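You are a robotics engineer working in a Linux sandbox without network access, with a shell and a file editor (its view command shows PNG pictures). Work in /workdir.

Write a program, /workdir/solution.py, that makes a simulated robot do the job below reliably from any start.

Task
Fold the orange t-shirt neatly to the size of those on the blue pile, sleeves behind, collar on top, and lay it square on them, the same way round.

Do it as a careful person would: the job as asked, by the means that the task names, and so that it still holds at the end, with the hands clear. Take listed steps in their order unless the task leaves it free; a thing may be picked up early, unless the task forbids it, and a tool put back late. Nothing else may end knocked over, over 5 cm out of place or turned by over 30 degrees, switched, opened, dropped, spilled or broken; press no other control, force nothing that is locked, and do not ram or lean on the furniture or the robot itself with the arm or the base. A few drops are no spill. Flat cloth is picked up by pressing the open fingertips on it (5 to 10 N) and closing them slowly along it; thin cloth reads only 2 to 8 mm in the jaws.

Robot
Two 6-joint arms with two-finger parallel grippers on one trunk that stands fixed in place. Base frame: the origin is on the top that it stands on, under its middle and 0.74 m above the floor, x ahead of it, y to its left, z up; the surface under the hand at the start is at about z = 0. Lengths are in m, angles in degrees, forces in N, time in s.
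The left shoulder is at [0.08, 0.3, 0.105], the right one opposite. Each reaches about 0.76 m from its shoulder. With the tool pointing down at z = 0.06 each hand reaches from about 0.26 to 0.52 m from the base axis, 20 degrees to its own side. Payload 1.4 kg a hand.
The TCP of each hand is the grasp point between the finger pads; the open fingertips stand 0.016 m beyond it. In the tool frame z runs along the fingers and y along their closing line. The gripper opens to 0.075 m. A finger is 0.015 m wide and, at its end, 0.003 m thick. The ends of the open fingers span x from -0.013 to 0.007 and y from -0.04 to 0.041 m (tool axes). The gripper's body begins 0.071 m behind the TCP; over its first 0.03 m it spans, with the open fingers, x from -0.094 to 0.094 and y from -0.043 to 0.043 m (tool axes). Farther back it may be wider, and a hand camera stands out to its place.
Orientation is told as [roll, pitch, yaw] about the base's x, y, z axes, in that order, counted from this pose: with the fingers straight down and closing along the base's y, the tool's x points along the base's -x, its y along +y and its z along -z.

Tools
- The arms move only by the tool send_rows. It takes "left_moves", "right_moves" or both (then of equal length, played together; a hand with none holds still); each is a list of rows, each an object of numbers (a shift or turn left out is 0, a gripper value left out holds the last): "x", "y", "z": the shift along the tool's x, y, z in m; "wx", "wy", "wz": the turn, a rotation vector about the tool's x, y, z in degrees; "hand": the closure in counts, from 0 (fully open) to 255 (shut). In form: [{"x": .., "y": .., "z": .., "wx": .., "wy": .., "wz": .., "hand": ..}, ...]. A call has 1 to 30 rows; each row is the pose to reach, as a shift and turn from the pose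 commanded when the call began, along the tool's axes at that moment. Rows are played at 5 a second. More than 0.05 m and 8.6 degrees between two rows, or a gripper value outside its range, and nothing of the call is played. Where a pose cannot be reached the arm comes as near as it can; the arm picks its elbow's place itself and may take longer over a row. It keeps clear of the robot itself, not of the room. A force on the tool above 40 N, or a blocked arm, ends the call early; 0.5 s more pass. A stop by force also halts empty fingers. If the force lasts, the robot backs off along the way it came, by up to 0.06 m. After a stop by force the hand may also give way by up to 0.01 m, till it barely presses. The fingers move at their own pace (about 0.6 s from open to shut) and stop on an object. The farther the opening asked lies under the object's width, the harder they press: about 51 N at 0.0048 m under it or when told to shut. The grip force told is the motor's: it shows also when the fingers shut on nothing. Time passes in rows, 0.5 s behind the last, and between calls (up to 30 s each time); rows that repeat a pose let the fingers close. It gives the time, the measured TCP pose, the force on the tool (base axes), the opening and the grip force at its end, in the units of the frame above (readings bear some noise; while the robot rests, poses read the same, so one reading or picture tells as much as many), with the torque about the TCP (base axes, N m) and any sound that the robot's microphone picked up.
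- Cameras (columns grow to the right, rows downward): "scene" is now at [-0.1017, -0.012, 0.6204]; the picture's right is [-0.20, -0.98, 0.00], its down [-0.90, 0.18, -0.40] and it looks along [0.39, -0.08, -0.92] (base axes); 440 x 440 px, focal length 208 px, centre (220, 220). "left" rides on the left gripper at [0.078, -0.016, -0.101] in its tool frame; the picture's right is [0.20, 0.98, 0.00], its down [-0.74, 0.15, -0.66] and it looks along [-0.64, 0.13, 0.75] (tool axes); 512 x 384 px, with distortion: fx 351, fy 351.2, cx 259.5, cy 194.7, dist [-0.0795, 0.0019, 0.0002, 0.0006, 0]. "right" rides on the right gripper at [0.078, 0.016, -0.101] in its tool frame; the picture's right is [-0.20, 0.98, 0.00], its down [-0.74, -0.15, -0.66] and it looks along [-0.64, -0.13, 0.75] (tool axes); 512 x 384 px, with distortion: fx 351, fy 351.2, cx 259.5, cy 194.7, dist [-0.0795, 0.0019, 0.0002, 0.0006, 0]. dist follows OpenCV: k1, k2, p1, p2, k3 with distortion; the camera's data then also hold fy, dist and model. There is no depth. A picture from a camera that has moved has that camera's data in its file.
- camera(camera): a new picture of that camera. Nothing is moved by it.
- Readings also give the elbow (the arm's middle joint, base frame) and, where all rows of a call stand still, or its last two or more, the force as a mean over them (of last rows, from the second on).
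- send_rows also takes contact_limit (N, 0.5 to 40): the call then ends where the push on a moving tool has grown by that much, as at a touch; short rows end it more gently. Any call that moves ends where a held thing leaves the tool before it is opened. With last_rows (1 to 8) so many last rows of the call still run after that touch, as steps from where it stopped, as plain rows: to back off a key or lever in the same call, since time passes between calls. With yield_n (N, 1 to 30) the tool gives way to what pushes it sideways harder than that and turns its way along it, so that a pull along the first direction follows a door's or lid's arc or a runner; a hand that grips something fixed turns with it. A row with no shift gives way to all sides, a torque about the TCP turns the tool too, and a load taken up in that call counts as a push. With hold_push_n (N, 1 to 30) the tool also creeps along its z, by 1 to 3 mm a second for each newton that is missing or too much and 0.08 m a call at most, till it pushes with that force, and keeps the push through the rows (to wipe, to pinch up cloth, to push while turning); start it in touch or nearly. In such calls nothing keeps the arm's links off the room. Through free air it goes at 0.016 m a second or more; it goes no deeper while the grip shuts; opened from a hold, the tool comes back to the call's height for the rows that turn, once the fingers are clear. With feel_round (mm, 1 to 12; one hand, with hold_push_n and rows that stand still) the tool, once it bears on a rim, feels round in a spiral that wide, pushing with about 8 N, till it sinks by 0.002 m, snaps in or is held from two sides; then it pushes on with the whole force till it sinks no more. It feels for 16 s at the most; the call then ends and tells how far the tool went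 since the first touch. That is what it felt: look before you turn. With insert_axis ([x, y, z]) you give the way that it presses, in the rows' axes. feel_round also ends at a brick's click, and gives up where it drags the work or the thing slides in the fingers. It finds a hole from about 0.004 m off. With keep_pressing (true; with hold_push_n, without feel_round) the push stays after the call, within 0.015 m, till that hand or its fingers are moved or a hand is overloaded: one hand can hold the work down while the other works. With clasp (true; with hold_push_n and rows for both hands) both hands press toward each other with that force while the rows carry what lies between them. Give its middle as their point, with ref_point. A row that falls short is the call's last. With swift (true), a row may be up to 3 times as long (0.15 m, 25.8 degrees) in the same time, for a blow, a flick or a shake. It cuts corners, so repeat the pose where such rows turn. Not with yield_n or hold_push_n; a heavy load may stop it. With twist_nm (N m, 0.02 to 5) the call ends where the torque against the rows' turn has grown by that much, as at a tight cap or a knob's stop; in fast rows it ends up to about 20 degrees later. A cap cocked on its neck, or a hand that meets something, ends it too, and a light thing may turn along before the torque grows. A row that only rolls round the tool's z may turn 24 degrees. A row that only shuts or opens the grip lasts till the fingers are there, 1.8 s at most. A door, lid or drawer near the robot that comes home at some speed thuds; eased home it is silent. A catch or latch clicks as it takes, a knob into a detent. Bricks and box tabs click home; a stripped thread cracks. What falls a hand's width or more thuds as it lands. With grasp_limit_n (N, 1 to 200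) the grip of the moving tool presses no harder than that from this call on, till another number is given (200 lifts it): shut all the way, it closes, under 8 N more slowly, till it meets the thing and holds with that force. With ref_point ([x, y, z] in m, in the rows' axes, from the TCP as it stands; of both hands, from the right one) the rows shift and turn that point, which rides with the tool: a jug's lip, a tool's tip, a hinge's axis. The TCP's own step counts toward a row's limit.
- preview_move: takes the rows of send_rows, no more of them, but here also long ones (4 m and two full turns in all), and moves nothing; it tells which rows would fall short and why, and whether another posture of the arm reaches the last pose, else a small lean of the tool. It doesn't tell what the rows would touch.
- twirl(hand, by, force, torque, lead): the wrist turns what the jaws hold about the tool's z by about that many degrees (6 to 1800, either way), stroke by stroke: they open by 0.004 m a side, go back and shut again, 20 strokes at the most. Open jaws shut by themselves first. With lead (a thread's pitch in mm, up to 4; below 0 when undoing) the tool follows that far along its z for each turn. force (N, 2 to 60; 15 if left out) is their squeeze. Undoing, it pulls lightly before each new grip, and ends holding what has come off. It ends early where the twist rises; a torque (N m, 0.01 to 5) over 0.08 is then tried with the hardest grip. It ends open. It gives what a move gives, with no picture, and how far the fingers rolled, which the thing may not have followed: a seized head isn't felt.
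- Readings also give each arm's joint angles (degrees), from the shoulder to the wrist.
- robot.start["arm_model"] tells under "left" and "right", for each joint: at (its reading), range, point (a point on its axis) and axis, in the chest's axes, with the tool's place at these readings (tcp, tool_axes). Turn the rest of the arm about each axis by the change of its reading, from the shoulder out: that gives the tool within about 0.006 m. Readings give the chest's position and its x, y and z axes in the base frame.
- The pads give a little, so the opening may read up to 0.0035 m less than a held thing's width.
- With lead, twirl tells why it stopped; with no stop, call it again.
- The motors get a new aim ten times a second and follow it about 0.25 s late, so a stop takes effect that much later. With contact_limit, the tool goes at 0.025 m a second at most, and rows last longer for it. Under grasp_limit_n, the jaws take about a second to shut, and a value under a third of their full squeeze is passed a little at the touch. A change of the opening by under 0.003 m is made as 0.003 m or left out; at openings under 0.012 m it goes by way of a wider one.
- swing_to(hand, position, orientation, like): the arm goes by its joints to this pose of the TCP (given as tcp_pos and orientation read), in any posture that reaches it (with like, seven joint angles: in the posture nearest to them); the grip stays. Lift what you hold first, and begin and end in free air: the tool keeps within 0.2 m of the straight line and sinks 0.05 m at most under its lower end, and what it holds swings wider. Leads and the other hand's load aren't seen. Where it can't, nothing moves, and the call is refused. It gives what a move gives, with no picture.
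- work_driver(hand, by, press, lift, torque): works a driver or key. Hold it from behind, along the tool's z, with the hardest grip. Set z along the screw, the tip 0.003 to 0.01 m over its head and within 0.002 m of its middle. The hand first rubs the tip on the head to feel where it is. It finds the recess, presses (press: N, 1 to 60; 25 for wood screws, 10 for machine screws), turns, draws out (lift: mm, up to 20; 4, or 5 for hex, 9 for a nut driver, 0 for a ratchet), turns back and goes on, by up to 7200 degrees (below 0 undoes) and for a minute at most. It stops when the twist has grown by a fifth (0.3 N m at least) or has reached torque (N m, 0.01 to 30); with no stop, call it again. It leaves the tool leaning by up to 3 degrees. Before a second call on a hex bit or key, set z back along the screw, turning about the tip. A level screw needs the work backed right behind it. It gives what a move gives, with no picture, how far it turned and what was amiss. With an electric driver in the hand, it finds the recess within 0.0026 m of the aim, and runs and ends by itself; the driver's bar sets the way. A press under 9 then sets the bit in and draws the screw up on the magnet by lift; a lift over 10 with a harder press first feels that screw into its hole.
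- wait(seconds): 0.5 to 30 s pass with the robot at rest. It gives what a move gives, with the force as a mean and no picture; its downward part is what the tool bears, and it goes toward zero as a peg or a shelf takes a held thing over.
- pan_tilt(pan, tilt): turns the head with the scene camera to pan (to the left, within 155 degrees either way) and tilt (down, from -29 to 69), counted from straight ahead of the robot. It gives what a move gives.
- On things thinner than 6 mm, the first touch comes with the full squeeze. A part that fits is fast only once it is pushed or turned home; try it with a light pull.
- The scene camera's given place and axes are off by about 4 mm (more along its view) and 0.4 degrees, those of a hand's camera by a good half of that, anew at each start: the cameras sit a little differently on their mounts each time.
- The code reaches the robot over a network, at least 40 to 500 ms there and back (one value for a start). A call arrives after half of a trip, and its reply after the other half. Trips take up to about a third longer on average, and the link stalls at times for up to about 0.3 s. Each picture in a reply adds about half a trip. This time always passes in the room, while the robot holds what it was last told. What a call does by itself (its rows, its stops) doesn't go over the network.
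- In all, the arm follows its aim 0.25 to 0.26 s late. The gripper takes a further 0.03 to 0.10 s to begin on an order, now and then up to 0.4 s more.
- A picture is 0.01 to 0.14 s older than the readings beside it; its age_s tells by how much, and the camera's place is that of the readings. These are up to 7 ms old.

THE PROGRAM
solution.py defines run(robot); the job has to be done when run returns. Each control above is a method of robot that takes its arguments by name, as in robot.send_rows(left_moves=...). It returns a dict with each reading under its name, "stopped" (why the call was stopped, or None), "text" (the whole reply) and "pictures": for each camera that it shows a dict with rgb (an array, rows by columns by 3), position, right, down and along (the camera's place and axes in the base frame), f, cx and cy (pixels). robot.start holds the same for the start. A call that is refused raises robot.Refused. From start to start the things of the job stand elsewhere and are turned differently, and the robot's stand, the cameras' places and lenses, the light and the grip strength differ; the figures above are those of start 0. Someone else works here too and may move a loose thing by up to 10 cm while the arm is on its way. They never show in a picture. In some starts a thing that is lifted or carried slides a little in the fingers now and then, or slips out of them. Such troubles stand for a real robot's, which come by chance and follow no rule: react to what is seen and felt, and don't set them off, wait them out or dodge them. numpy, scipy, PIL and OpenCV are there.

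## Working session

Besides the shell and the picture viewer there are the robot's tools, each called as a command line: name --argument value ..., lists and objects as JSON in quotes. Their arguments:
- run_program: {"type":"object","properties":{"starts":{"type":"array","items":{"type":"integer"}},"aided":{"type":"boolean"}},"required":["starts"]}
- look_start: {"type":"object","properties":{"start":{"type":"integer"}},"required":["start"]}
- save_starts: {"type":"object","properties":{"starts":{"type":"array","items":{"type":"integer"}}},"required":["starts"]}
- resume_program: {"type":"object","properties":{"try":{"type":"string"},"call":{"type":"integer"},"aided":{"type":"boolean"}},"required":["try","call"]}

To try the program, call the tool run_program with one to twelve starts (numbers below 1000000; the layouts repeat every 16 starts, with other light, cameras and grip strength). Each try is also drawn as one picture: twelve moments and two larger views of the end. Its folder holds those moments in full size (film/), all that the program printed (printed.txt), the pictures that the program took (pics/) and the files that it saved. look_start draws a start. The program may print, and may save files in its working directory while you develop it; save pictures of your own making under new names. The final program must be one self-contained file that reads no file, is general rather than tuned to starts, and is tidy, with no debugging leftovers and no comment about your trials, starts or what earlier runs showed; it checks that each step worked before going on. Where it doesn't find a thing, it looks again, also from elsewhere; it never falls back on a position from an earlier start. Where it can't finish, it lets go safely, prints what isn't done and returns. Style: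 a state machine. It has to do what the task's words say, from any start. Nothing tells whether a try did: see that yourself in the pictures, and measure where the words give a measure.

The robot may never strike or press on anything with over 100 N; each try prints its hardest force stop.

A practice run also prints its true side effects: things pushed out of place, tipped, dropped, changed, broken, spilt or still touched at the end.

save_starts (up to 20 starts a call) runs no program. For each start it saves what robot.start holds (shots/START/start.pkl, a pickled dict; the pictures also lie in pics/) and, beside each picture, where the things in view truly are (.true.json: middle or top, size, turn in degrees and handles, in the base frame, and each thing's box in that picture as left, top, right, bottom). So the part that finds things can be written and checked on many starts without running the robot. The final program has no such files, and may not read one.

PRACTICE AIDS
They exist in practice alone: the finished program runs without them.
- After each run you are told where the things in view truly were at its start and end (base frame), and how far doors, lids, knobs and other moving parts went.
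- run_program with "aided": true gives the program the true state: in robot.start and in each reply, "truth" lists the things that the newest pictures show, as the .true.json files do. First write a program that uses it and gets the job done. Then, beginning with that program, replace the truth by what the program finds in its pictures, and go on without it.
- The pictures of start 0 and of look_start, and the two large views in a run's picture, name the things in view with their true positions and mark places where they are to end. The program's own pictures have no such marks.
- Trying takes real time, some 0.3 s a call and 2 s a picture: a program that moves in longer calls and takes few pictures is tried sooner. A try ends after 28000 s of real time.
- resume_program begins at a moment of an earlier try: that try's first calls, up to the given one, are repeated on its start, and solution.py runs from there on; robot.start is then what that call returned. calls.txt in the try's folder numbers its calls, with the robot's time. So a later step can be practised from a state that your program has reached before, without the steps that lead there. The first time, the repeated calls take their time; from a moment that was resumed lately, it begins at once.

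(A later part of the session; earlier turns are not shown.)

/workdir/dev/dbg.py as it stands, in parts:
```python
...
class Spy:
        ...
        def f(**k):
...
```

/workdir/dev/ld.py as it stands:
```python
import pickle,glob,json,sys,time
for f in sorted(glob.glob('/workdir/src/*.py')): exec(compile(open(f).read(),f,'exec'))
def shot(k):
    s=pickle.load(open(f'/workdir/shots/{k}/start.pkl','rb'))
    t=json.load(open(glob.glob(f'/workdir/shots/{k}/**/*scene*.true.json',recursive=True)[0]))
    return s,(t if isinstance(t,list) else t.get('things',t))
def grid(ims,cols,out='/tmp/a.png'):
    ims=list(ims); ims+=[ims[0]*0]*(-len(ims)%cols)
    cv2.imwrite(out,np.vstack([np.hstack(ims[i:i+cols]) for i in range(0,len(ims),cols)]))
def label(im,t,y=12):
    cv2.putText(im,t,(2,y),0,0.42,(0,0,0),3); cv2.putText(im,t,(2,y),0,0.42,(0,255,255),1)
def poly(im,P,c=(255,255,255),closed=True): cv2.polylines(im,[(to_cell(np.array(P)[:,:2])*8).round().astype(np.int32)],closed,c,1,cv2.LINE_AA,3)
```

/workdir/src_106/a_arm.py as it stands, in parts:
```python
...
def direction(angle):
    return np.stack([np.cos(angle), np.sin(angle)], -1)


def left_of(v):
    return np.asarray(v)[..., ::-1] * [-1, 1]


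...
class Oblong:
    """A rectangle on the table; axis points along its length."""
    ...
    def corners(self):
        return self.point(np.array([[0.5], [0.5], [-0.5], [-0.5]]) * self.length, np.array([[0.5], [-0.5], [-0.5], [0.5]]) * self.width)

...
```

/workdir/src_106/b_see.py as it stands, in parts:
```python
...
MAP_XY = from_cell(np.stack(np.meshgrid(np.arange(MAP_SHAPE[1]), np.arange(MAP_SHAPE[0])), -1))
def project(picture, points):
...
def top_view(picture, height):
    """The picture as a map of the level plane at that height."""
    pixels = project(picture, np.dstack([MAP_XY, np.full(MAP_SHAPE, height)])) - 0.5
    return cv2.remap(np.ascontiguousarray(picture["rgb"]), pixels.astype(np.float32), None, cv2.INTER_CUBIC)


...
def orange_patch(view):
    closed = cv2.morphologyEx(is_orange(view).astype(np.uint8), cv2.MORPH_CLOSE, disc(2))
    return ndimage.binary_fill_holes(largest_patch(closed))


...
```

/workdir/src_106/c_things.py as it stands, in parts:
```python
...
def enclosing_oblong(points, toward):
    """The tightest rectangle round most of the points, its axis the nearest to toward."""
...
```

```bash
cd /workdir; cat > dev/tl.sh <<'E'
#!/bin/bash
# tl.sh RUN [starts]: timelines
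r=$1; shift; for d in runs/${r}_start*; do s=${d##*start}; if [ $# -gt 0 ] && [[ ! " $* " =~ " $s " ]]; then continue; fi
echo "== $s (L$((s%16))): $(ls $d/t*.jpg | sed 's/.*\/t[0-9]*_//; s/.jpg//; s/turn//; s/spre_/s/' | tr '\n' ' ')"
grep "FOLD1\|STRIP\|PACKET\|COLLAR\|SEEN\|TROUBLE\|EXC\|SHIFT SH" $d/log.txt | cut -c1-150 | sed 's/^/   /'; done
E
chmod +x dev/tl.sh; dev/tl.sh 106
```

```text
== 208 (L0): s0.28D 32_0.71U 54_0.96U 23_0.93D 12_0.89U fold_1.12U second_0.79 12_0.78D fold_0.97U second_0.85 strip crossed packet packet packet packet s0.38D s0.31D s0.36D s0.38D s0.57D 23_0.83U 12_0.95U fold_0.85U second_0.72 12_0.72D s0.71U 12_0.96D s0.66U 10_0.71D 23_1.06D 12_0.98U fold_1.17U second_0.87 strip crossed packet s0.42D 
   #98 t175 FOLD1 fit 0.79 edge [0.072 0.048] sleeve -0.246 0.112 hem -0.151 0.421
   #128 t222 FOLD1 fit 0.85 edge [0.093 0.085] sleeve -0.240 0.117 hem -0.152 0.419
   #138 t238 STRIP [ 0.324 -0.127] 116.0 0.417 x 0.173 fill 0.99 over 0.010
   #154 t264 PACKET 0.211 x 0.170 fill 0.98 over 0.009 print True miss 0.475 off [0.127 0.265] turn -95
   #154 t264 COLLAR 0.010
   #159 t281 PACKET 0.206 x 0.175 fill 0.98 over 0.013 print True miss 0.316 off [-0.102  0.242] turn -30
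   #159 t281 COLLAR 0.013
   #164 t305 PACKET 0.206 x 0.177 fill 0.98 over 0.016 print True miss 0.274 off [-0.116  0.232] turn -16
   #164 t305 COLLAR 0.003
   #172 t322 SEEN [-0.035  0.009] 24
   #174 t326 SEEN [-0.001 -0.001] -1
   #177 t332 PACKET 0.195 x 0.190 fill 0.95 over 0.013 print True miss 0.086 off [0.012 0.005] turn -29
   #177 t332 COLLAR 0.023
   #281 t517 FOLD1 fit 0.72 edge [0.091 0.06 ] sleeve -0.240 0.111 hem -0.137 0.428
   #395 t703 FOLD1 fit 0.87 edge [0.087 0.079] sleeve -0.242 0.111 hem -0.157 0.431
   #405 t719 STRIP [ 0.33  -0.135] 116.0 0.420 x 0.170 fill 0.99 over 0.009
   #425 t752 PACKET 0.204 x 0.167 fill 1.00 over 0.008 print True miss 0.602 off [0.135 0.384] turn -106
   #425 t752 COLLAR 0.011
== 209 (L1): s0.30D 45_0.67D 23_0.63D 21_1.17D 30_1.12D fold_0.95U second_0.82 strip crossed packet packet packet s0.43D s0.40U s0.63U s0.70U 21_1.16D 30_1.19D fold_0.97U second_0.79 strip crossed packet packet packet s0.45D s0.42D s0.68D 23_0.62D s0.49D 54_0.88D 23_0.86D 21_0.98D 30_1.19D 
   #103 t200 FOLD1 fit 0.82 edge [0.078 0.095] sleeve -0.235 0.123 hem -0.158 0.428
   #113 t216 STRIP [0.282 0.203] -113.0 0.425 x 0.171 fill 0.99 over 0.009
   #129 t244 PACKET 0.212 x 0.176 fill 0.98 over 0.009 print True miss 0.427 off [-0.211  0.216] turn -101
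   #129 t244 COLLAR 0.018
   #134 t257 PACKET 0.214 x 0.173 fill 0.98 over 0.007 print True miss 0.284 off [-0.218  0.203] turn -35
   #134 t257 COLLAR 0.018
   #142 t275 SEEN [-0.013 -0.002] -0
   #144 t278 SEEN [ 0.001 -0.003] 2
   #147 t283 PACKET 0.240 x 0.176 fill 0.96 over 0.006 print True miss 0.025 off [ 0.001 -0.003] turn 5
   #147 t283 COLLAR 0.002
   #249 t462 FOLD1 fit 0.79 edge [0.072 0.089] sleeve -0.238 0.124 hem -0.157 0.430
   #259 t478 STRIP [0.273 0.205] -111.0 0.420 x 0.171 fill 0.99 over 0.008
   #275 t508 PACKET 0.217 x 0.171 fill 0.99 over 0.010 print True miss 0.463 off [-0.204  0.247] turn -103
   #275 t508 COLLAR 0.004
   #280 t521 PACKET 0.225 x 0.171 fill 0.98 over 0.005 print True miss 0.326 off [-0.2    0.231] turn -39
   #280 t521 COLLAR 0.015
   #288 t539 SEEN [-0.003  0.   ] 0
   #291 t543 PACKET 0.248 x 0.182 fill 0.97 over 0.008 print True miss 0.031 off [-0.011 -0.   ] turn 0
   #291 t543 COLLAR 0.017
== 211 (L3): s0.30D s0.56D s0.54D s0.62U 23_0.92D 30_1.11U fold_1.09U second_0.87 strip crossed packet packet packet s0.41D s0.37D s0.51U s0.89D 54_0.77U 23_0.94D 30_1.18U fold_0.95U second_0.85 strip crossed packet s0.40D s0.50D s0.53D 54_0.75U s0.75U 23_0.81D 
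   #24 t68 TROUBLE a move ended early: stopped in row 21 (right hand): the held thing left the tool; the commanded pose is now the measured one
   #120 t243 FOLD1 fit 0.87 edge [0.087 0.086] sleeve -0.242 0.109 hem -0.156 0.423
   #130 t260 STRIP [0.312 0.217] -114.0 0.427 x 0.180 fill 1.00 over 0.011
   #145 t287 PACKET 0.210 x 0.199 fill 0.96 over 0.010 print True miss 0.508 off [-0.101  0.294] turn -98
   #145 t287 COLLAR 0.013
   #150 t300 PACKET 0.215 x 0.200 fill 0.96 over 0.014 print True miss 0.338 off [-0.114  0.276] turn -30
   #150 t300 COLLAR 0.013
   #158 t318 SEEN [-0.018  0.005] 2
   #160 t322 SEEN [0.002 0.003] 0
   #163 t327 PACKET 0.212 x 0.206 fill 0.96 over 0.015 print True miss 0.021 off [ 0.002 -0.   ] turn -6
   #163 t327 COLLAR 0.027
   #272 t539 FOLD1 fit 0.85 edge [0.096 0.09 ] sleeve -0.242 0.109 hem -0.156 0.423
   #282 t557 STRIP [0.313 0.218] -116.0 0.429 x 0.183 fill 0.99 over 0.013
   #301 t595 PACKET 0.203 x 0.202 fill 0.96 over 0.009 print True miss 0.597 off [-0.107  0.366] turn -116
   #301 t595 COLLAR 0.005
   #361 t713 TROUBLE the fingers keep closing on nothing
== 212 (L4): s0.28D s0.40D s0.63U 23_0.90D 12_1.02U fold_1.10U second_0.86 strip crossed packet packet s0.37D s0.43D s0.38D s0.58U 30_1.14D 23_0.97U 12_0.95U 01_0.81U 32_1.12U 03_1.18D 12_1.02D 32_0.81D fold_1.09U second_0.87 strip crossed packet packet packet 
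   #86 t171 FOLD1 fit 0.86 edge [0.084 0.076] sleeve -0.243 0.111 hem -0.158 0.430
   #96 t187 STRIP [ 0.283 -0.091] 105.0 0.417 x 0.180 fill 0.99 over 0.010
   #112 t211 PACKET 0.209 x 0.181 fill 0.98 over 0.008 print True miss 0.523 off [-0.029  0.364] turn -71
   #112 t211 COLLAR 0.006
   #121 t234 SEEN [-0.002 -0.004] 3
   #124 t238 PACKET 0.197 x 0.200 fill 0.96 over 0.007 print True miss 0.022 off [-0.002 -0.001] turn -5
   #124 t238 COLLAR 0.007
   #301 t539 FOLD1 fit 0.87 edge [0.078 0.073] sleeve -0.240 0.109 hem -0.153 0.426
   #311 t554 STRIP [ 0.284 -0.088] 105.0 0.422 x 0.172 fill 0.99 over 0.010
   #327 t579 PACKET 0.216 x 0.181 fill 0.98 over 0.009 print True miss 0.536 off [-0.027  0.362] turn -76
   #327 t579 COLLAR 0.007
   #332 t593 PACKET 0.211 x 0.180 fill 0.98 over 0.008 print True miss 0.300 off [-0.114  0.264] turn -17
   #332 t593 COLLAR 0.006
   #341 t612 SEEN [ 0.001 -0.002] -0
   #344 t616 PACKET 0.207 x 0.190 fill 0.92 over 0.008 print True miss 0.012 off [ 0.001 -0.004] turn 2
   #344 t616 COLLAR 0.001
== 214 (L6): s0.30D 01_0.67D 30_0.76U 21_0.78U s0.55D 10_0.89U 23_0.87D 54_0.79U 32_0.78U 30_1.17U fold_1.15U second_0.84 strip crossed packet packet packet 
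   #172 t343 FOLD1 fit 0.84 edge [0.088 0.077] sleeve -0.244 0.110 hem -0.162 0.425
   #182 t361 STRIP [0.317 0.132] -115.0 0.425 x 0.175 fill 1.00 over 0.012
   #197 t388 PACKET 0.224 x 0.185 fill 0.94 over 0.011 print True miss 0.494 off [-0.184  0.291] turn -88
   #197 t388 COLLAR 0.002
   #202 t401 PACKET 0.227 x 0.185 fill 0.93 over 0.012 print True miss 0.339 off [-0.174  0.291] turn -21
   #202 t401 COLLAR 0.003
   #216 t433 SEEN [-0.014 -0.007] -5
   #218 t436 SEEN [-0.003 -0.004] 2
   #221 t441 PACKET 0.237 x 0.200 fill 0.96 over 0.012 print True miss 0.017 off [-0.006 -0.003] turn 4
   #221 t441 COLLAR 0.004
== 215 (L7): s0.30D 01_0.70D fold_1.04U second_0.85 30_0.85D fold_0.99U second_0.81 strip crossed packet packet packet s0.42D s0.49D 45_0.82D 23_0.90D s0.67D 03_0.97U 23_0.91D 23_0.75U s0.71U s0.63U 23_0.98D 10_0.92U 23_0.78D 30_1.18U fold_1.14U second_0.86 strip crossed packet packet packet s0.42U 
   #52 t117 FOLD1 fit 0.85 edge [0.102 0.058] sleeve -0.247 0.106 hem -0.156 0.429
   #85 t173 FOLD1 fit 0.81 edge [0.09  0.092] sleeve -0.237 0.118 hem -0.162 0.425
   #95 t190 STRIP [0.304 0.076] -105.0 0.425 x 0.183 fill 0.99 over 0.010
   #111 t217 PACKET 0.218 x 0.191 fill 0.98 over 0.009 print True miss 0.558 off [-0.046  0.33 ] turn -110
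   #111 t217 COLLAR 0.010
   #116 t232 PACKET 0.222 x 0.187 fill 0.97 over 0.006 print True miss 0.326 off [-0.097  0.257] turn -31
   #116 t232 COLLAR 0.016
   #125 t255 SEEN [-0.02   0.006] -14
   #127 t259 SEEN [-0.    -0.004] -6
   #129 t262 SEEN [-0.001  0.001] -6
   #133 t270 PACKET 0.219 x 0.204 fill 0.97 over 0.006 print True miss 0.048 off [ 0.004 -0.01 ] turn 18
   #133 t270 COLLAR 0.006
   #346 t662 FOLD1 fit 0.86 edge [0.093 0.107] sleeve -0.245 0.111 hem -0.161 0.428
   #356 t679 STRIP [0.302 0.074] -102.0 0.428 x 0.185 fill 1.00 over 0.013
   #372 t707 PACKET 0.216 x 0.192 fill 0.97 over 0.009 print True miss 0.547 off [-0.032  0.324] turn -106
   #372 t707 COLLAR 0.004
   #377 t720 PACKET 0.224 x 0.184 fill 0.98 over 0.014 print True miss 0.328 off [-0.099  0.26 ] turn -30
   #377 t720 COLLAR 0.003
   #381 t726 SHIFT SHARE 0.3
   #385 t739 SEEN [-0.012  0.   ] -1
   #387 t742 SEEN [-0.003  0.005] -8
   #389 t746 SEEN [-0.     0.006] -9
   #393 t753 PACKET 0.230 x 0.217 fill 0.94 over 0.013 print True miss 0.039 off [ 0.001 -0.005] turn 9
   #393 t753 COLLAR 0.007
== 216 (L8): s0.30D s0.57D s0.46D s0.64D 21_0.73D 21_0.75D 30_0.74D s0.68U s0.52U 32_0.65D 32_0.81D s0.63D s0.61D 45_0.94U 23_0.93D 30_0.92U fold_1.16U s0.48D s0.51D 30_0.98D fold_0.93U second_0.87 second_0.83 second_0.83 30_0.83D fold_0.93U second_0.81 strip crossed packet packet packet 
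   #22 t56 TROUBLE a move ended early: stopped in row 22 (right hand): the held thing left the tool; the commanded pose is now the measured one
   #249 t464 TROUBLE a move ended early: stopped in row 4 (left hand): the held thing left the tool; the commanded pose is now the measured one
   #322 t589 FOLD1 fit 0.87 edge [0.101 0.095] sleeve -0.252 0.114 hem -0.161 0.424
   #334 t614 TROUBLE the fingers keep closing on nothing
   #338 t619 FOLD1 fit 0.83 edge [0.103 0.099] sleeve -0.240 0.135 hem -0.150 0.423
   #338 t619 TROUBLE the right hand cannot pinch at [0.522 0.156]
   #341 t622 FOLD1 fit 0.83 edge [0.103 0.099] sleeve -0.239 0.139 hem -0.150 0.423
   #341 t622 TROUBLE the right hand cannot pinch at [0.522 0.16 ]
   #376 t679 FOLD1 fit 0.81 edge [0.089 0.102] sleeve -0.235 0.130 hem -0.161 0.425
   #389 t705 STRIP [0.323 0.251] -94.0 0.418 x 0.193 fill 0.99 over 0.010
   #404 t730 PACKET 0.210 x 0.189 fill 0.97 over 0.006 print True miss 0.472 off [0.178 0.24 ] turn -119
   #404 t730 COLLAR 0.003
   #409 t745 PACKET 0.209 x 0.192 fill 0.97 over 0.008 print True miss 0.371 off [0.177 0.242] turn -56
   #409 t745 COLLAR 0.003
   #421 t775 SEEN [-0.021 -0.003] -4
   #423 t777 SEEN [0.    0.002] -2
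   #426 t782 PACKET 0.206 x 0.222 fill 0.97 over 0.010 print True miss 0.023 off [-0.003  0.002] turn -2
   #426 t782 COLLAR 0.028
== 219 (L11): s0.33D 54_0.86D 23_0.90D 12_1.38U fold_1.12U second_0.90 strip crossed packet packet s0.40D s0.43D 45_0.76D 23_0.80D 03_0.88D 12_0.83D s0.61U 10_0.82D 23_0.75D 12_1.06U fold_1.12U second_0.88 strip crossed packet packet packet packet s0.46U s0.45U 
   #84 t168 FOLD1 fit 0.90 edge [0.09  0.082] sleeve -0.242 0.114 hem -0.160 0.423
   #97 t190 STRIP [ 0.283 -0.057] 119.0 0.418 x 0.187 fill 0.99 over 0.013
   #113 t218 PACKET 0.216 x 0.193 fill 0.96 over 0.012 print True miss 0.359 off [-0.187  0.255] turn 47
   #113 t218 COLLAR 0.006
   #122 t241 SEEN [0.017 0.034] -5
   #124 t245 SEEN [0.014 0.031] -9
   #126 t250 SEEN [0.009 0.018] -26
   #127 t254 TROUBLE a move ended early: it fell short
   #128 t256 TROUBLE the left hand cannot reach [0.741 0.122 0.025]
   #133 t262 PACKET 0.220 x 0.141 fill 0.79 over 0.012 print False miss 0.070 off [-0.013 -0.036] turn -7
   #133 t262 COLLAR 0.028
   #298 t582 FOLD1 fit 0.88 edge [0.084 0.088] sleeve -0.240 0.116 hem -0.159 0.430
   #308 t598 STRIP [ 0.277 -0.081] 109.0 0.417 x 0.181 fill 1.00 over 0.012
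   #324 t628 PACKET 0.207 x 0.184 fill 0.98 over 0.014 print True miss 0.353 off [-0.227  0.276] turn 36
   #324 t628 COLLAR 0.002
   #329 t648 PACKET 0.210 x 0.185 fill 0.97 over 0.012 print True miss 0.312 off [-0.232  0.248] turn 30
   #329 t648 COLLAR 0.001
   #334 t666 PACKET 0.210 x 0.185 fill 0.98 over 0.012 print True miss 0.307 off [-0.23   0.224] turn 32
   #334 t666 COLLAR 0.002
   #343 t688 SEEN [ 0.038 -0.028] 14
   #345 t693 SEEN [0.03 0.04] -0
   #347 t698 SEEN [-0.015 -0.029] 13
   #351 t707 PACKET 0.209 x 0.258 fill 0.90 over 0.020 print True miss 0.092 off [0.006 0.031] turn -15
   #351 t707 COLLAR 0.004
== 220 (L12): s0.30D 32_0.76U 12_1.10U fold_1.34U second_0.82 strip crossed packet packet s0.42U s0.41D s0.60D s0.68D s0.66D 23_0.92D 03_1.27D 12_1.21D fold_0.91U second_0.84 strip crossed packet packet s0.37D s0.44D s0.42D 54_0.75U s0.68U 
   #70 t160 FOLD1 fit 0.82 edge [0.087 0.094] sleeve -0.243 0.106 hem -0.158 0.433
   #80 t181 STRIP [ 0.317 -0.105] 115.0 0.424 x 0.185 fill 0.99 over 0.009
   #96 t216 PACKET 0.210 x 0.190 fill 0.97 over 0.011 print True miss 0.454 off [-0.035  0.322] turn -58
   #96 t216 COLLAR 0.003
   #105 t241 SEEN [-0.001 -0.013] 11
   #107 t246 SEEN [ 0.002 -0.005] 3
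   #110 t252 PACKET 0.197 x 0.217 fill 0.94 over 0.012 print True miss 0.030 off [-0.008  0.002] turn 2
   #110 t252 COLLAR 0.019
   #240 t525 FOLD1 fit 0.84 edge [0.1  0.09] sleeve -0.241 0.110 hem -0.157 0.432
   #250 t545 STRIP [ 0.322 -0.108] 116.0 0.428 x 0.186 fill 0.99 over 0.013
   #266 t578 PACKET 0.205 x 0.193 fill 0.99 over 0.011 print True miss 0.458 off [-0.065  0.34 ] turn -53
   #266 t578 COLLAR 0.007
   #275 t602 SEEN [-0.015 -0.009] -8
   #276 t605 TROUBLE a move ended early: it fell short
   #282 t613 PACKET 0.198 x 0.201 fill 0.95 over 0.010 print True miss 0.034 off [-0.015  0.004] turn 0
   #282 t613 COLLAR 0.022
   #337 t740 TROUBLE the fingers keep closing on nothing
== 221 (L13): s0.30D 45_0.75D 54_0.64D 23_0.91D 21_1.07D 30_1.03D fold_0.93U second_0.86 strip crossed packet s0.36D s0.50U s0.58U 23_0.82D 30_0.71U fold_1.39U second_0.83 strip crossed packet packet packet s0.40D s0.39D s0.48D s0.57D 30_0.68U 
   #109 t238 FOLD1 fit 0.86 edge [0.105 0.079] sleeve -0.248 0.111 hem -0.159 0.426
   #119 t257 STRIP [0.257 0.084] -103.0 0.425 x 0.184 fill 0.99 over 0.009
   #135 t290 PACKET 0.217 x 0.239 fill 0.91 over 0.013 print True miss 0.603 off [0.078 0.353] turn -124
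   #135 t290 COLLAR 0.025
   #228 t473 FOLD1 fit 0.83 edge [0.085 0.07 ] sleeve -0.259 0.100 hem -0.163 0.428
   #238 t492 STRIP [0.255 0.086] -104.0 0.424 x 0.176 fill 0.99 over 0.011
   #254 t525 PACKET 0.212 x 0.183 fill 0.97 over 0.011 print True miss 0.582 off [0.09 0.35] turn -127
   #254 t525 COLLAR 0.001
   #259 t540 PACKET 0.216 x 0.182 fill 0.99 over 0.009 print True miss 0.521 off [0.032 0.371] turn -64
   #259 t540 COLLAR 0.000
   #270 t577 SEEN [0.002 0.027] -8
   #274 t594 SEEN [0.027 0.016] -7
   #277 t605 SEEN [0.013 0.013] -14
   #281 t613 PACKET 0.212 x 0.207 fill 0.91 over 0.013 print True miss 0.130 off [ 0.066 -0.002] turn -24
   #281 t613 COLLAR 0.023
   #288 t629 SHIFT SHARE 0
   #291 t638 SHIFT SHARE 0
   #293 t643 TROUBLE a move ended early: stopped in row 9 (right hand): the force on the tool passed its limit at 40 N (the readings are from after the s
== 222 (L14): s0.29D 32_0.65U 12_1.13U fold_1.16U second_0.84 strip crossed packet packet s0.36U s0.43U s0.43D s0.50D s0.45D 45_0.72D 23_0.69D 03_1.03D 12_1.11D fold_0.91U second_0.86 strip crossed packet packet packet s0.36U s0.36D s0.40D s0.74D 54_0.80U 23_0.87D 12_0.91U fold_1.18U second_0.82 strip crossed packet packet packet s0.37U 
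   #66 t128 FOLD1 fit 0.84 edge [0.069 0.078] sleeve -0.238 0.114 hem -0.159 0.420
   #76 t143 STRIP [ 0.29  -0.138] 110.0 0.417 x 0.168 fill 0.99 over 0.009
   #92 t169 PACKET 0.206 x 0.167 fill 0.99 over 0.011 print True miss 0.483 off [0.022 0.31 ] turn -76
   #92 t169 COLLAR 0.004
   #97 t183 PACKET 0.205 x 0.167 fill 0.97 over 0.007 print True miss 0.291 off [-0.105  0.246] turn -18
   #97 t183 COLLAR 0.013
   #238 t414 FOLD1 fit 0.86 edge [0.074 0.075] sleeve -0.241 0.119 hem -0.159 0.425
   #248 t430 STRIP [ 0.285 -0.146] 108.0 0.422 x 0.164 fill 0.99 over 0.008
   #264 t455 PACKET 0.210 x 0.169 fill 0.99 over 0.006 print True miss 0.482 off [0.027 0.308] turn -76
   #264 t455 COLLAR 0.002
   #269 t468 PACKET 0.208 x 0.172 fill 0.97 over 0.008 print True miss 0.281 off [-0.108  0.24 ] turn -17
   #269 t468 COLLAR 0.016
   #277 t484 SEEN [-0.008 -0.007] 3
   #279 t487 SEEN [-0.009 -0.004] 3
   #281 t491 SEEN [-0.011 -0.004] 4
   #285 t499 PACKET 0.213 x 0.203 fill 0.95 over 0.010 print True miss 0.036 off [0.012 0.01 ] turn -8
   #285 t499 COLLAR 0.003
   #393 t684 FOLD1 fit 0.82 edge [0.075 0.088] sleeve -0.246 0.114 hem -0.158 0.424
   #403 t698 STRIP [ 0.281 -0.142] 111.0 0.414 x 0.171 fill 0.99 over 0.011
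   #419 t724 PACKET 0.218 x 0.176 fill 0.98 over 0.012 print True miss 0.488 off [0.017 0.312] turn -75
   #419 t724 COLLAR 0.002
   #424 t736 PACKET 0.220 x 0.177 fill 0.96 over 0.006 print True miss 0.282 off [-0.11   0.242] turn -17
   #424 t736 COLLAR 0.007
   #432 t752 SEEN [ 0.002 -0.003] -2
   #435 t756 PACKET 0.207 x 0.216 fill 0.93 over 0.012 print True miss 0.039 off [-0.009  0.012] turn -7
   #435 t756 COLLAR 0.013
== 223 (L15): s0.29D s0.66D 45_0.69D s0.56D 45_0.71D 23_0.93D 21_1.20D 30_1.13D fold_0.95U second_0.92 strip crossed packet packet packet 
   #18 t56 TROUBLE a move ended early: stopped in row 21 (left hand): the held thing left the tool; the commanded pose is now the measured one
   #52 t107 TROUBLE a move ended early: it fell short
   #150 t256 FOLD1 fit 0.92 edge [0.099 0.101] sleeve -0.240 0.111 hem -0.153 0.428
   #163 t278 STRIP [0.293 0.174] -99.0 0.421 x 0.184 fill 0.99 over 0.010
   #178 t304 PACKET 0.209 x 0.194 fill 0.98 over 0.007 print True miss 0.490 off [-0.008  0.277] turn -100
   #178 t304 COLLAR 0.021
   #183 t316 PACKET 0.210 x 0.193 fill 0.98 over 0.008 print True miss 0.365 off [-0.078  0.276] turn -41
   #183 t316 COLLAR 0.019
   #193 t346 SEEN [-0.022  0.019] -6
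   #195 t348 SEEN [-0.001  0.007] -5
   #197 t351 SEEN [0.001 0.004] -3
   #200 t355 PACKET 0.212 x 0.198 fill 0.97 over 0.008 print True miss 0.016 off [0.006 0.004] turn -1
   #200 t355 COLLAR 0.015
```

```bash
cd /workdir; cat dev/pz.py; cat > dev/onp.py <<'E'
# onp.py RUN size [starts]: the packet before the carry, each SEEN picture and the result on the pile (pile's collar down)
exec(open('/workdir/dev/ld.py').read()); import re,os
run,S,mode=sys.argv[1],int(sys.argv[2]),sys.argv[3]; ims=[]
ds=[d for r in run.split(',') for d in sorted(glob.glob(f'/workdir/runs/{r}_*'),key=lambda d:int(d.split('start')[1])) if len(sys.argv)<5 or d.split('start')[1] in sys.argv[4:]]
def crop(d,n,ctr,ax,z,P=None,txt=''):
    c=pickle.load(open(d+'/cam%03d.pkl'%n,'rb')); p=c['pic']; t=[x for x in c['truth'] or [] if 'orange' in x['name']]; R=0.165
    if ctr is None: m=orange_patch(top_view(p,z)); ctr=MAP_XY[m].mean(0); ax=enclosing_oblong(MAP_XY[m][::3],np.array(t[0]['neck'])[:2]-ctr).axis
    g=np.linspace(-R,R,S); XY=ctr+g[:,None,None]*ax+g[None,:,None]*left_of(ax)
    px=project(p,np.dstack([XY,np.full((S,S),z)]))-0.5; im=cv2.remap(np.ascontiguousarray(p['rgb'][...,::-1]),px.astype(np.float32),None,cv2.INTER_LANCZOS4)
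    im=np.clip(im*(225/np.percentile(im[...,2],85)),0,255).astype(np.uint8); f=lambda q:tuple(int(v) for v in (np.array([left_of(ax),ax])@(np.array(q[:2])-ctr)+R)/(2*R)*S)
    if P is not None: cv2.polylines(im,[np.array([f(q) for q in P.corners()])],True,(255,255,255),1)
    if t:
        for q,col in zip(t[0]['own_corners']+[t[0]['neck']],[(0,255,0)]*2+[(255,255,0)]*2+[(255,0,255)]): cv2.circle(im,f(q),2,col,-1)
    label(im,'s%s #%d %s'%(d.split('start')[1],n,txt)+(' t%.0f'%(1000*t[0]['top_z']) if t else '')); return im
for d in ds:
    L=open(d+'/log.txt').read().split('\n'); P=None; last=None; seen=[]
    for l in L:
        m=re.search(r' pile \[\s*(\S+)\s+(\S+?)\s*\] (\S+) (\S+) (\S+)',l)
        if m and 'TRUE' not in l: v=[float(x) for x in m.groups()]; P=Oblong(v[:2],direction(np.radians(v[2])),v[3],v[4])
        if ' SEEN ' in l: seen.append(int(l[1:].split()[0]))
        if ' PACKET ' in l:
            n=int(l[1:].split()[0]); miss=float(l.split('miss ')[1].split()[0])
            if miss<0.15:
                row=[crop(d,last,None,None,0.014)] if 'b' in mode and last else []
                if 's' in mode: row+=[crop(d,k,P.centre,P.axis,0.056,P,'seen') for k in seen]
                row+=[crop(d,n,P.centre,P.axis,0.056,P,'m%.0f'%(1000*miss))]
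                if 's' in mode: row=row+[0*row[0]]*(5-len(row))
                ims+=row; seen=[]
            last=n
grid(ims,min(len(ims),5 if 's' in mode else 1780//S))
E
python3 dev/onp.py 106 220 b
```

```text
# pz.py S run:start:call ... : top views at the pile's height, round the pile
exec(open('/workdir/dev/ld.py').read())
S=int(sys.argv[1]); ims=[]
for a in sys.argv[2:]:
    r,s,*ns=a.split(':')
    first=pickle.load(open(sorted(glob.glob(f'/workdir/runs/{r}_start{s}/cam*.pkl'))[0],'rb')); b=[x for x in first['truth'] if 'blue' in x['name']]
    b=max(b or [x for x in shot(int(s)%16)[1] if 'blue' in x['name']],key=lambda x:x['centre'][2]); P=Oblong(b['centre'][:2],direction(np.radians(b['yaw']+90)),0.229,0.189)
    for n in ns:
        c=pickle.load(open(f'/workdir/runs/{r}_start{s}/cam{int(n):03d}.pkl','rb')); p=c['pic']; t=[x for x in c['truth'] or [] if 'orange' in x['name']]
        ctr=P.centre; g=np.linspace(0.22,-0.22,S); XY=ctr+g[:,None,None]*[1,0]+g[None,:,None]*[0,1]
        px=project(p,np.dstack([XY,np.full((S,S),0.056)]))-0.5; im=cv2.remap(np.ascontiguousarray(p['rgb'][...,::-1]),px.astype(np.float32),None,cv2.INTER_LANCZOS4)
        f=lambda q:((0.22-(np.array(q)[...,:2]-ctr)[...,::-1])/0.44*S).round().astype(np.int32)
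        cv2.polylines(im,[f(P.corners())],True,(255,255,255),1)
        if t:
            for q,col in zip(t[0]['own_corners']+[t[0]['neck']],[(0,255,0)]*2+[(255,255,0)]*2+[(255,0,255)]): cv2.circle(im,tuple(int(v) for v in f(q)),2,col,-1)
        label(im,f's{s} {n}'); ims.append(im)
grid(ims,min(len(ims),1780//S))
```

View /tmp/a.png

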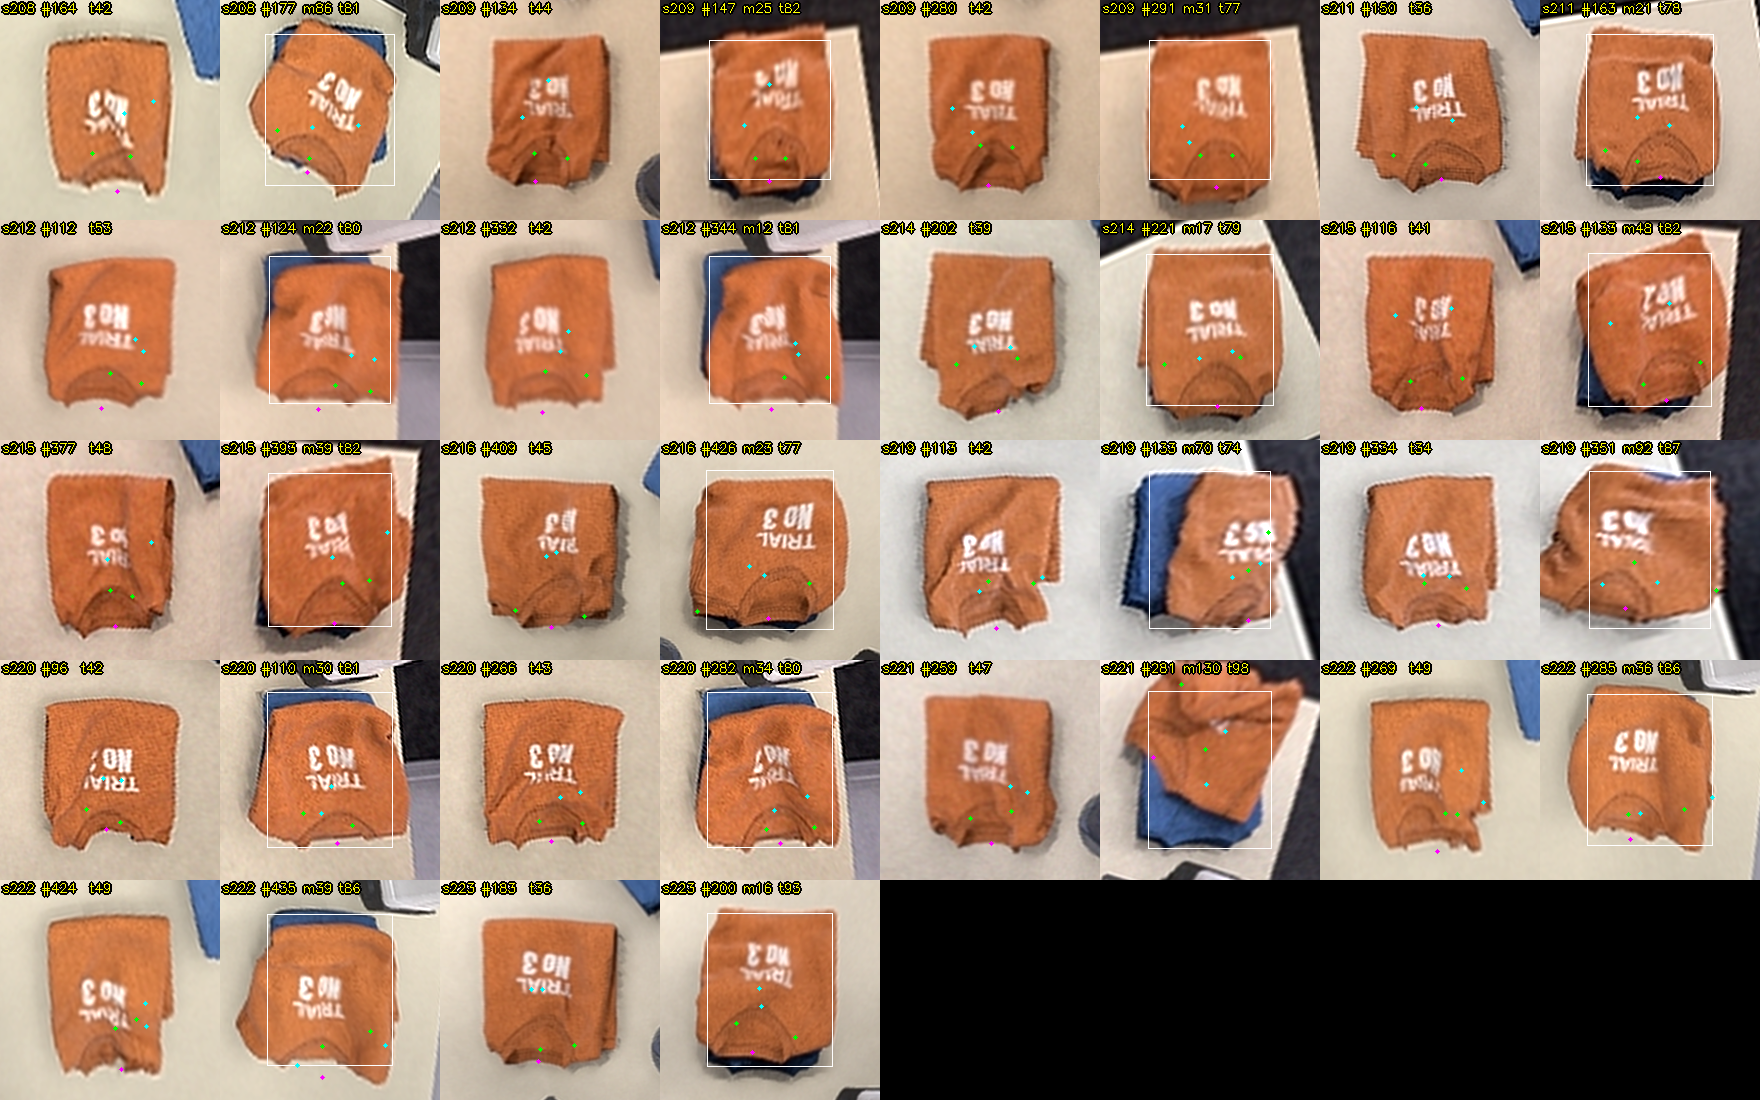

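```bash
cd /workdir; python3 - <<'E'
import pickle
for s,n in ((209,147),(209,291),(212,124)):
    c=pickle.load(open(f'runs/106_start{s}/cam{n:03d}.pkl','rb'))
    for t in c['truth']: print(s,n,t)
E
grep -h "CARRY\|no carry" runs/106_start{208,212,215,216,219,220,221,222}/log.txt | cut -c1-170
```

```text
209 147 {'name': 'orange t-shirt', 'centre': [0.406, -0.184, 0.056], 'corners': [[0.496, -0.275, 0.072], [0.497, -0.106, 0.063], [0.296, -0.103, 0.071], [0.298, -0.258, 0.047]], 'top_z': 0.082, 'own_corners': [[0.32, -0.191, 0.049], [0.326, -0.147, 0.051], [0.377, -0.137, 0.05], [0.433, -0.183, 0.067]], 'lies_open': 0.27, 'neck': [0.289, -0.163, 0.042]}
209 147 {'name': 'folded blue t-shirt', 'centre': [0.404, -0.183, 0.031], 'size': [0.189, 0.229, 0.021], 'yaw': 81.0, 'tilt': 0, 'foot_top_z': [0.021, 0.042]}
209 147 {'name': 'folded blue t-shirt', 'centre': [0.394, -0.181, 0.01], 'size': [0.189, 0.229, 0.021], 'yaw': 78.0, 'tilt': 0, 'foot_top_z': [-0.002, 0.022]}
209 291 {'name': 'orange t-shirt', 'centre': [0.399, -0.18, 0.055], 'corners': [[0.499, -0.117, 0.062], [0.291, -0.097, 0.057], [0.282, -0.258, 0.04], [0.478, -0.284, 0.058]], 'top_z': 0.077, 'own_corners': [[0.322, -0.202, 0.047], [0.329, -0.154, 0.049], [0.351, -0.141, 0.05], [0.376, -0.134, 0.065]], 'lies_open': 0.29, 'neck': [0.278, -0.172, 0.03]}
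209 291 {'name': 'folded blue t-shirt', 'centre': [0.404, -0.183, 0.031], 'size': [0.189, 0.229, 0.021], 'yaw': 81.0, 'tilt': 0, 'foot_top_z': [0.021, 0.042]}
209 291 {'name': 'folded blue t-shirt', 'centre': [0.394, -0.181, 0.01], 'size': [0.189, 0.229, 0.021], 'yaw': 78.0, 'tilt': 0, 'foot_top_z': [-0.002, 0.022]}
212 124 {'name': 'orange t-shirt', 'centre': [0.243, 0.331, 0.054], 'corners': [[0.164, 0.238, 0.062], [0.338, 0.212, 0.045], [0.351, 0.408, 0.064], [0.158, 0.423, 0.065]], 'top_z': 0.08, 'own_corners': [[0.33, 0.385, 0.052], [0.321, 0.332, 0.056], [0.276, 0.357, 0.063], [0.282, 0.391, 0.051]], 'lies_open': 0.29, 'neck': [0.357, 0.306, 0.044]}
212 124 {'name': 'folded blue t-shirt', 'centre': [0.246, 0.32, 0.031], 'size': [0.189, 0.229, 0.021], 'yaw': -88.0, 'tilt': 0, 'foot_top_z': [0.021, 0.042]}
212 124 {'name': 'folded blue t-shirt', 'centre': [0.256, 0.325, 0.01], 'size': [0.189, 0.229, 0.021], 'yaw': -91.0, 'tilt': 0, 'foot_top_z': [-0.002, 0.022]}
#154 t264 CARRY left [0.48 0.08] 180.0 z [0.15  0.11  0.172] cost 2.5 (carry 0.6, as is 4.4) tilts [10, 10] tries 0
#159 t281 no carry 0 [0.469 0.08 ] 179.0 [0.15  0.11  0.172] the arms would come too near each other
#159 t281 no carry 0 [0.469 0.08 ] 179.0 [0.17  0.08  0.172] the arms would come too near each other
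#159 t281 no carry 0 [0.469 0.08 ] 179.0 [0.19  0.055 0.172] the arms would come too near each other
#159 t281 CARRY left [0.48 0.1 ] -160.0 z [0.15  0.11  0.172] cost 1.7 (carry 0.5, as is 0.6) tilts [10, 13] tries 3
#164 t305 CARRY 0 [0.476 0.095] -167.0 z [0.15  0.11  0.172] cost 0.5 (carry 0.5, as is 0.5) tilts [10, 13] tries 0
#112 t211 CARRY 0 [ 0.27 -0.04] 110.0 z [0.15  0.11  0.172] cost 1.9 (carry 1.9, as is 1.9) tilts [25, 8] tries 0
#327 t579 no carry 0 [ 0.268 -0.038] 104.0 [0.15  0.11  0.172] the arms would come too near each other
#327 t579 CARRY left [0.36 0.06] 161.0 z [0.15  0.11  0.172] cost 2.2 (carry 0.5, as is 2.0) tilts [9, 31] tries 1
#332 t593 CARRY 0 [0.354 0.06 ] 164.0 z [0.15  0.11  0.172] cost 0.5 (carry 0.5, as is 0.5) tilts [9, 31] tries 0
#111 t217 CARRY left [ 0.22 -0.06] -25.0 z [0.15  0.11  0.172] cost 2.4 (carry 0.6, as is 23.2) tilts [38, 12] tries 0
#116 t232 CARRY 0 [ 0.234 -0.056] -26.0 z [0.15  0.11  0.172] cost 0.7 (carry 0.7, as is 0.7) tilts [38, 10] tries 0
#372 t707 CARRY left [ 0.22 -0.06] -25.0 z [0.15  0.11  0.172] cost 2.4 (carry 0.6, as is 23.1) tilts [38, 12] tries 0
#377 t720 CARRY 0 [ 0.232 -0.053] -25.0 z [0.15  0.11  0.172] cost 0.7 (carry 0.7, as is 0.7) tilts [38, 10] tries 0
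#404 t730 no carry left [0.3  0.18] -21.0 [0.245 0.02  0.2  ] the right hand cannot reach [ 0.127 -0.233  0.245]
#404 t730 no carry left [0.26 0.18] -21.0 [0.245 0.02  0.2  ] the right hand cannot reach [ 0.127 -0.233  0.245]
#404 t730 CARRY left [0.3  0.18] -21.0 z [0.245 0.02  0.17 ] cost 5.1 (carry 3.5, as is 5.4) tilts [35, 9] tries 2
#409 t745 no carry 0 [0.312 0.174] -38.0 [0.245 0.02  0.2  ] the right hand cannot reach [ 0.127 -0.235  0.245]
#409 t745 CARRY 0 [0.312 0.174] -38.0 z [0.245 0.02  0.17 ] cost 3.8 (carry 3.8, as is 3.5) tilts [40, 11] tries 1
#113 t218 CARRY 0 [ 0.286 -0.043] 121.0 z [0.15  0.11  0.172] cost 1.5 (carry 1.5, as is 1.5) tilts [21, 13] tries 0
#324 t628 no carry 0 [ 0.279 -0.064] 110.0 [0.15  0.11  0.172] the arms would come too near each other
#324 t628 no carry 0 [ 0.279 -0.064] 110.0 [0.17  0.08  0.172] the arms would come too near each other
#324 t628 CARRY right [ 0.32 -0.08] 105.0 z [0.15  0.11  0.172] cost 2.0 (carry 0.8, as is 1.0) tilts [9, 31] tries 2
#329 t648 no carry 0 [ 0.305 -0.076] 105.0 [0.15  0.11  0.172] the arms would come too near each other
#329 t648 no carry 0 [ 0.305 -0.076] 105.0 [0.17  0.08  0.172] the arms would come too near each other
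#329 t648 CARRY right [ 0.34 -0.08] 105.0 z [0.15  0.11  0.172] cost 1.9 (carry 0.8, as is 0.8) tilts [10, 35] tries 2
#334 t666 CARRY 0 [ 0.329 -0.081] 106.0 z [0.15  0.11  0.172] cost 0.8 (carry 0.8, as is 0.8) tilts [9, 31] tries 0
#96 t216 CARRY 0 [ 0.275 -0.007] 118.0 z [0.15  0.11  0.172] cost 1.6 (carry 1.6, as is 1.6) tilts [17, 7] tries 0
#266 t578 CARRY 0 [ 0.287 -0.027] 121.0 z [0.15  0.11  0.172] cost 1.5 (carry 1.5, as is 1.5) tilts [21, 13] tries 0
#254 t525 CARRY left [0.18 0.08] -53.0 z [0.17  0.08  0.172] cost 4.5 (carry 3.0, as is 25.6) tilts [25, 17] tries 0
#259 t540 CARRY 0 [0.196 0.071] -47.0 z [0.17  0.08  0.172] cost 3.2 (carry 3.2, as is 3.2) tilts [25, 17] tries 0
#92 t169 CARRY left [0.4  0.02] 165.0 z [0.15  0.11  0.172] cost 2.1 (carry 0.5, as is 2.9) tilts [8, 12] tries 0
#264 t455 CARRY left [0.4  0.02] 165.0 z [0.15  0.11  0.172] cost 2.1 (carry 0.5, as is 3.0) tilts [10, 12] tries 0
#269 t468 CARRY 0 [0.386 0.016] 168.0 z [0.15  0.11  0.172] cost 0.5 (carry 0.5, as is 0.5) tilts [8, 16] tries 0
#419 t724 CARRY left [0.4  0.02] 165.0 z [0.15  0.11  0.172] cost 2.1 (carry 0.5, as is 3.0) tilts [10, 12] tries 0
#424 t736 CARRY 0 [0.388 0.014] 168.0 z [0.15  0.11  0.172] cost 0.5 (carry 0.5, as is 0.5) tilts [8, 16] tries 0
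```

View /workdir/runs/106_start212/film.png

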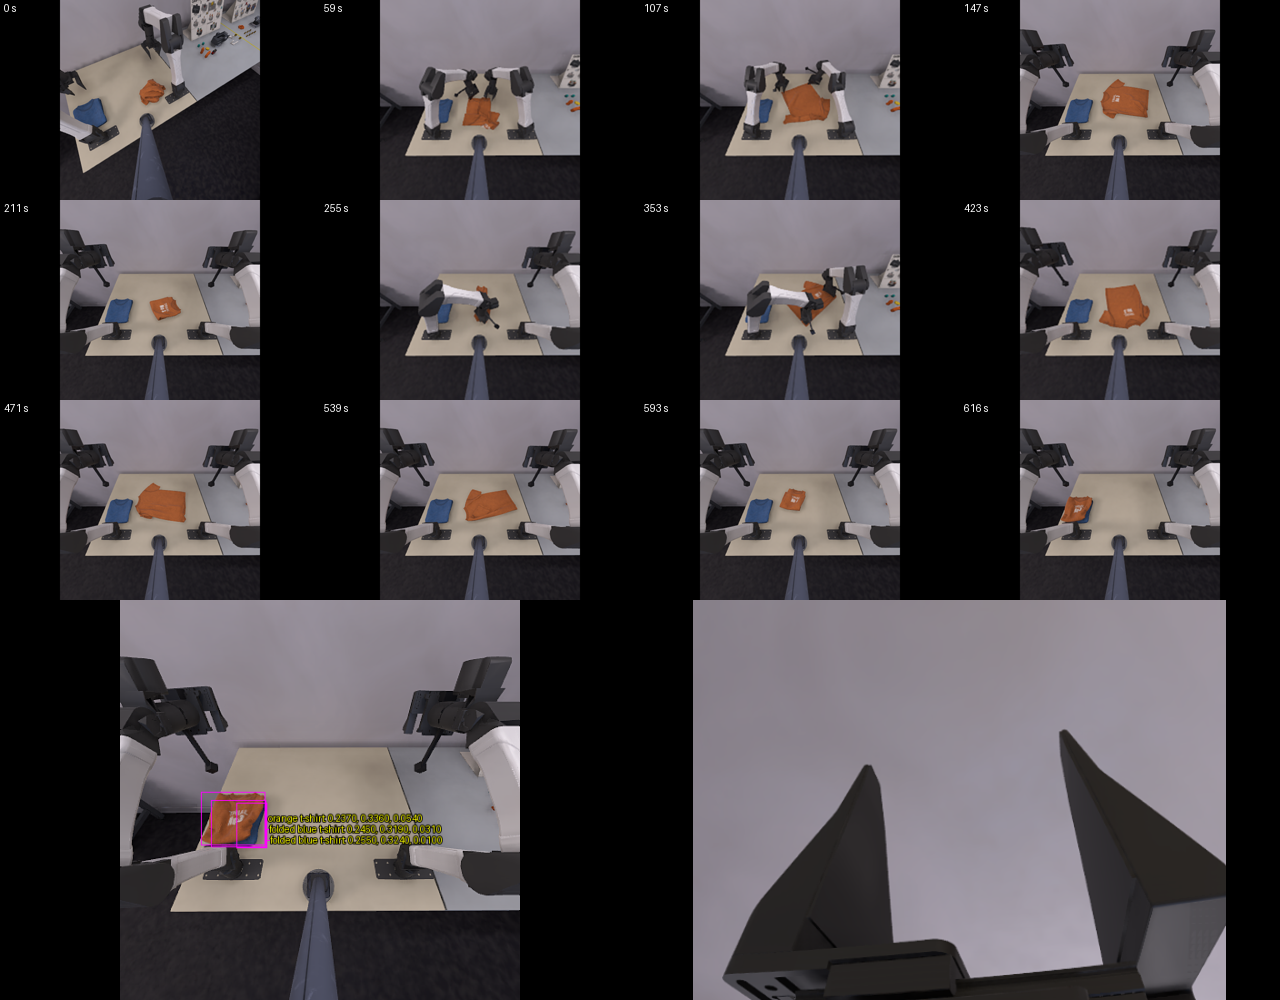

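```bash
cd /workdir; python3 dev/onp.py 106 300 bs 208 212 220 222
```

```text
(no output)
```

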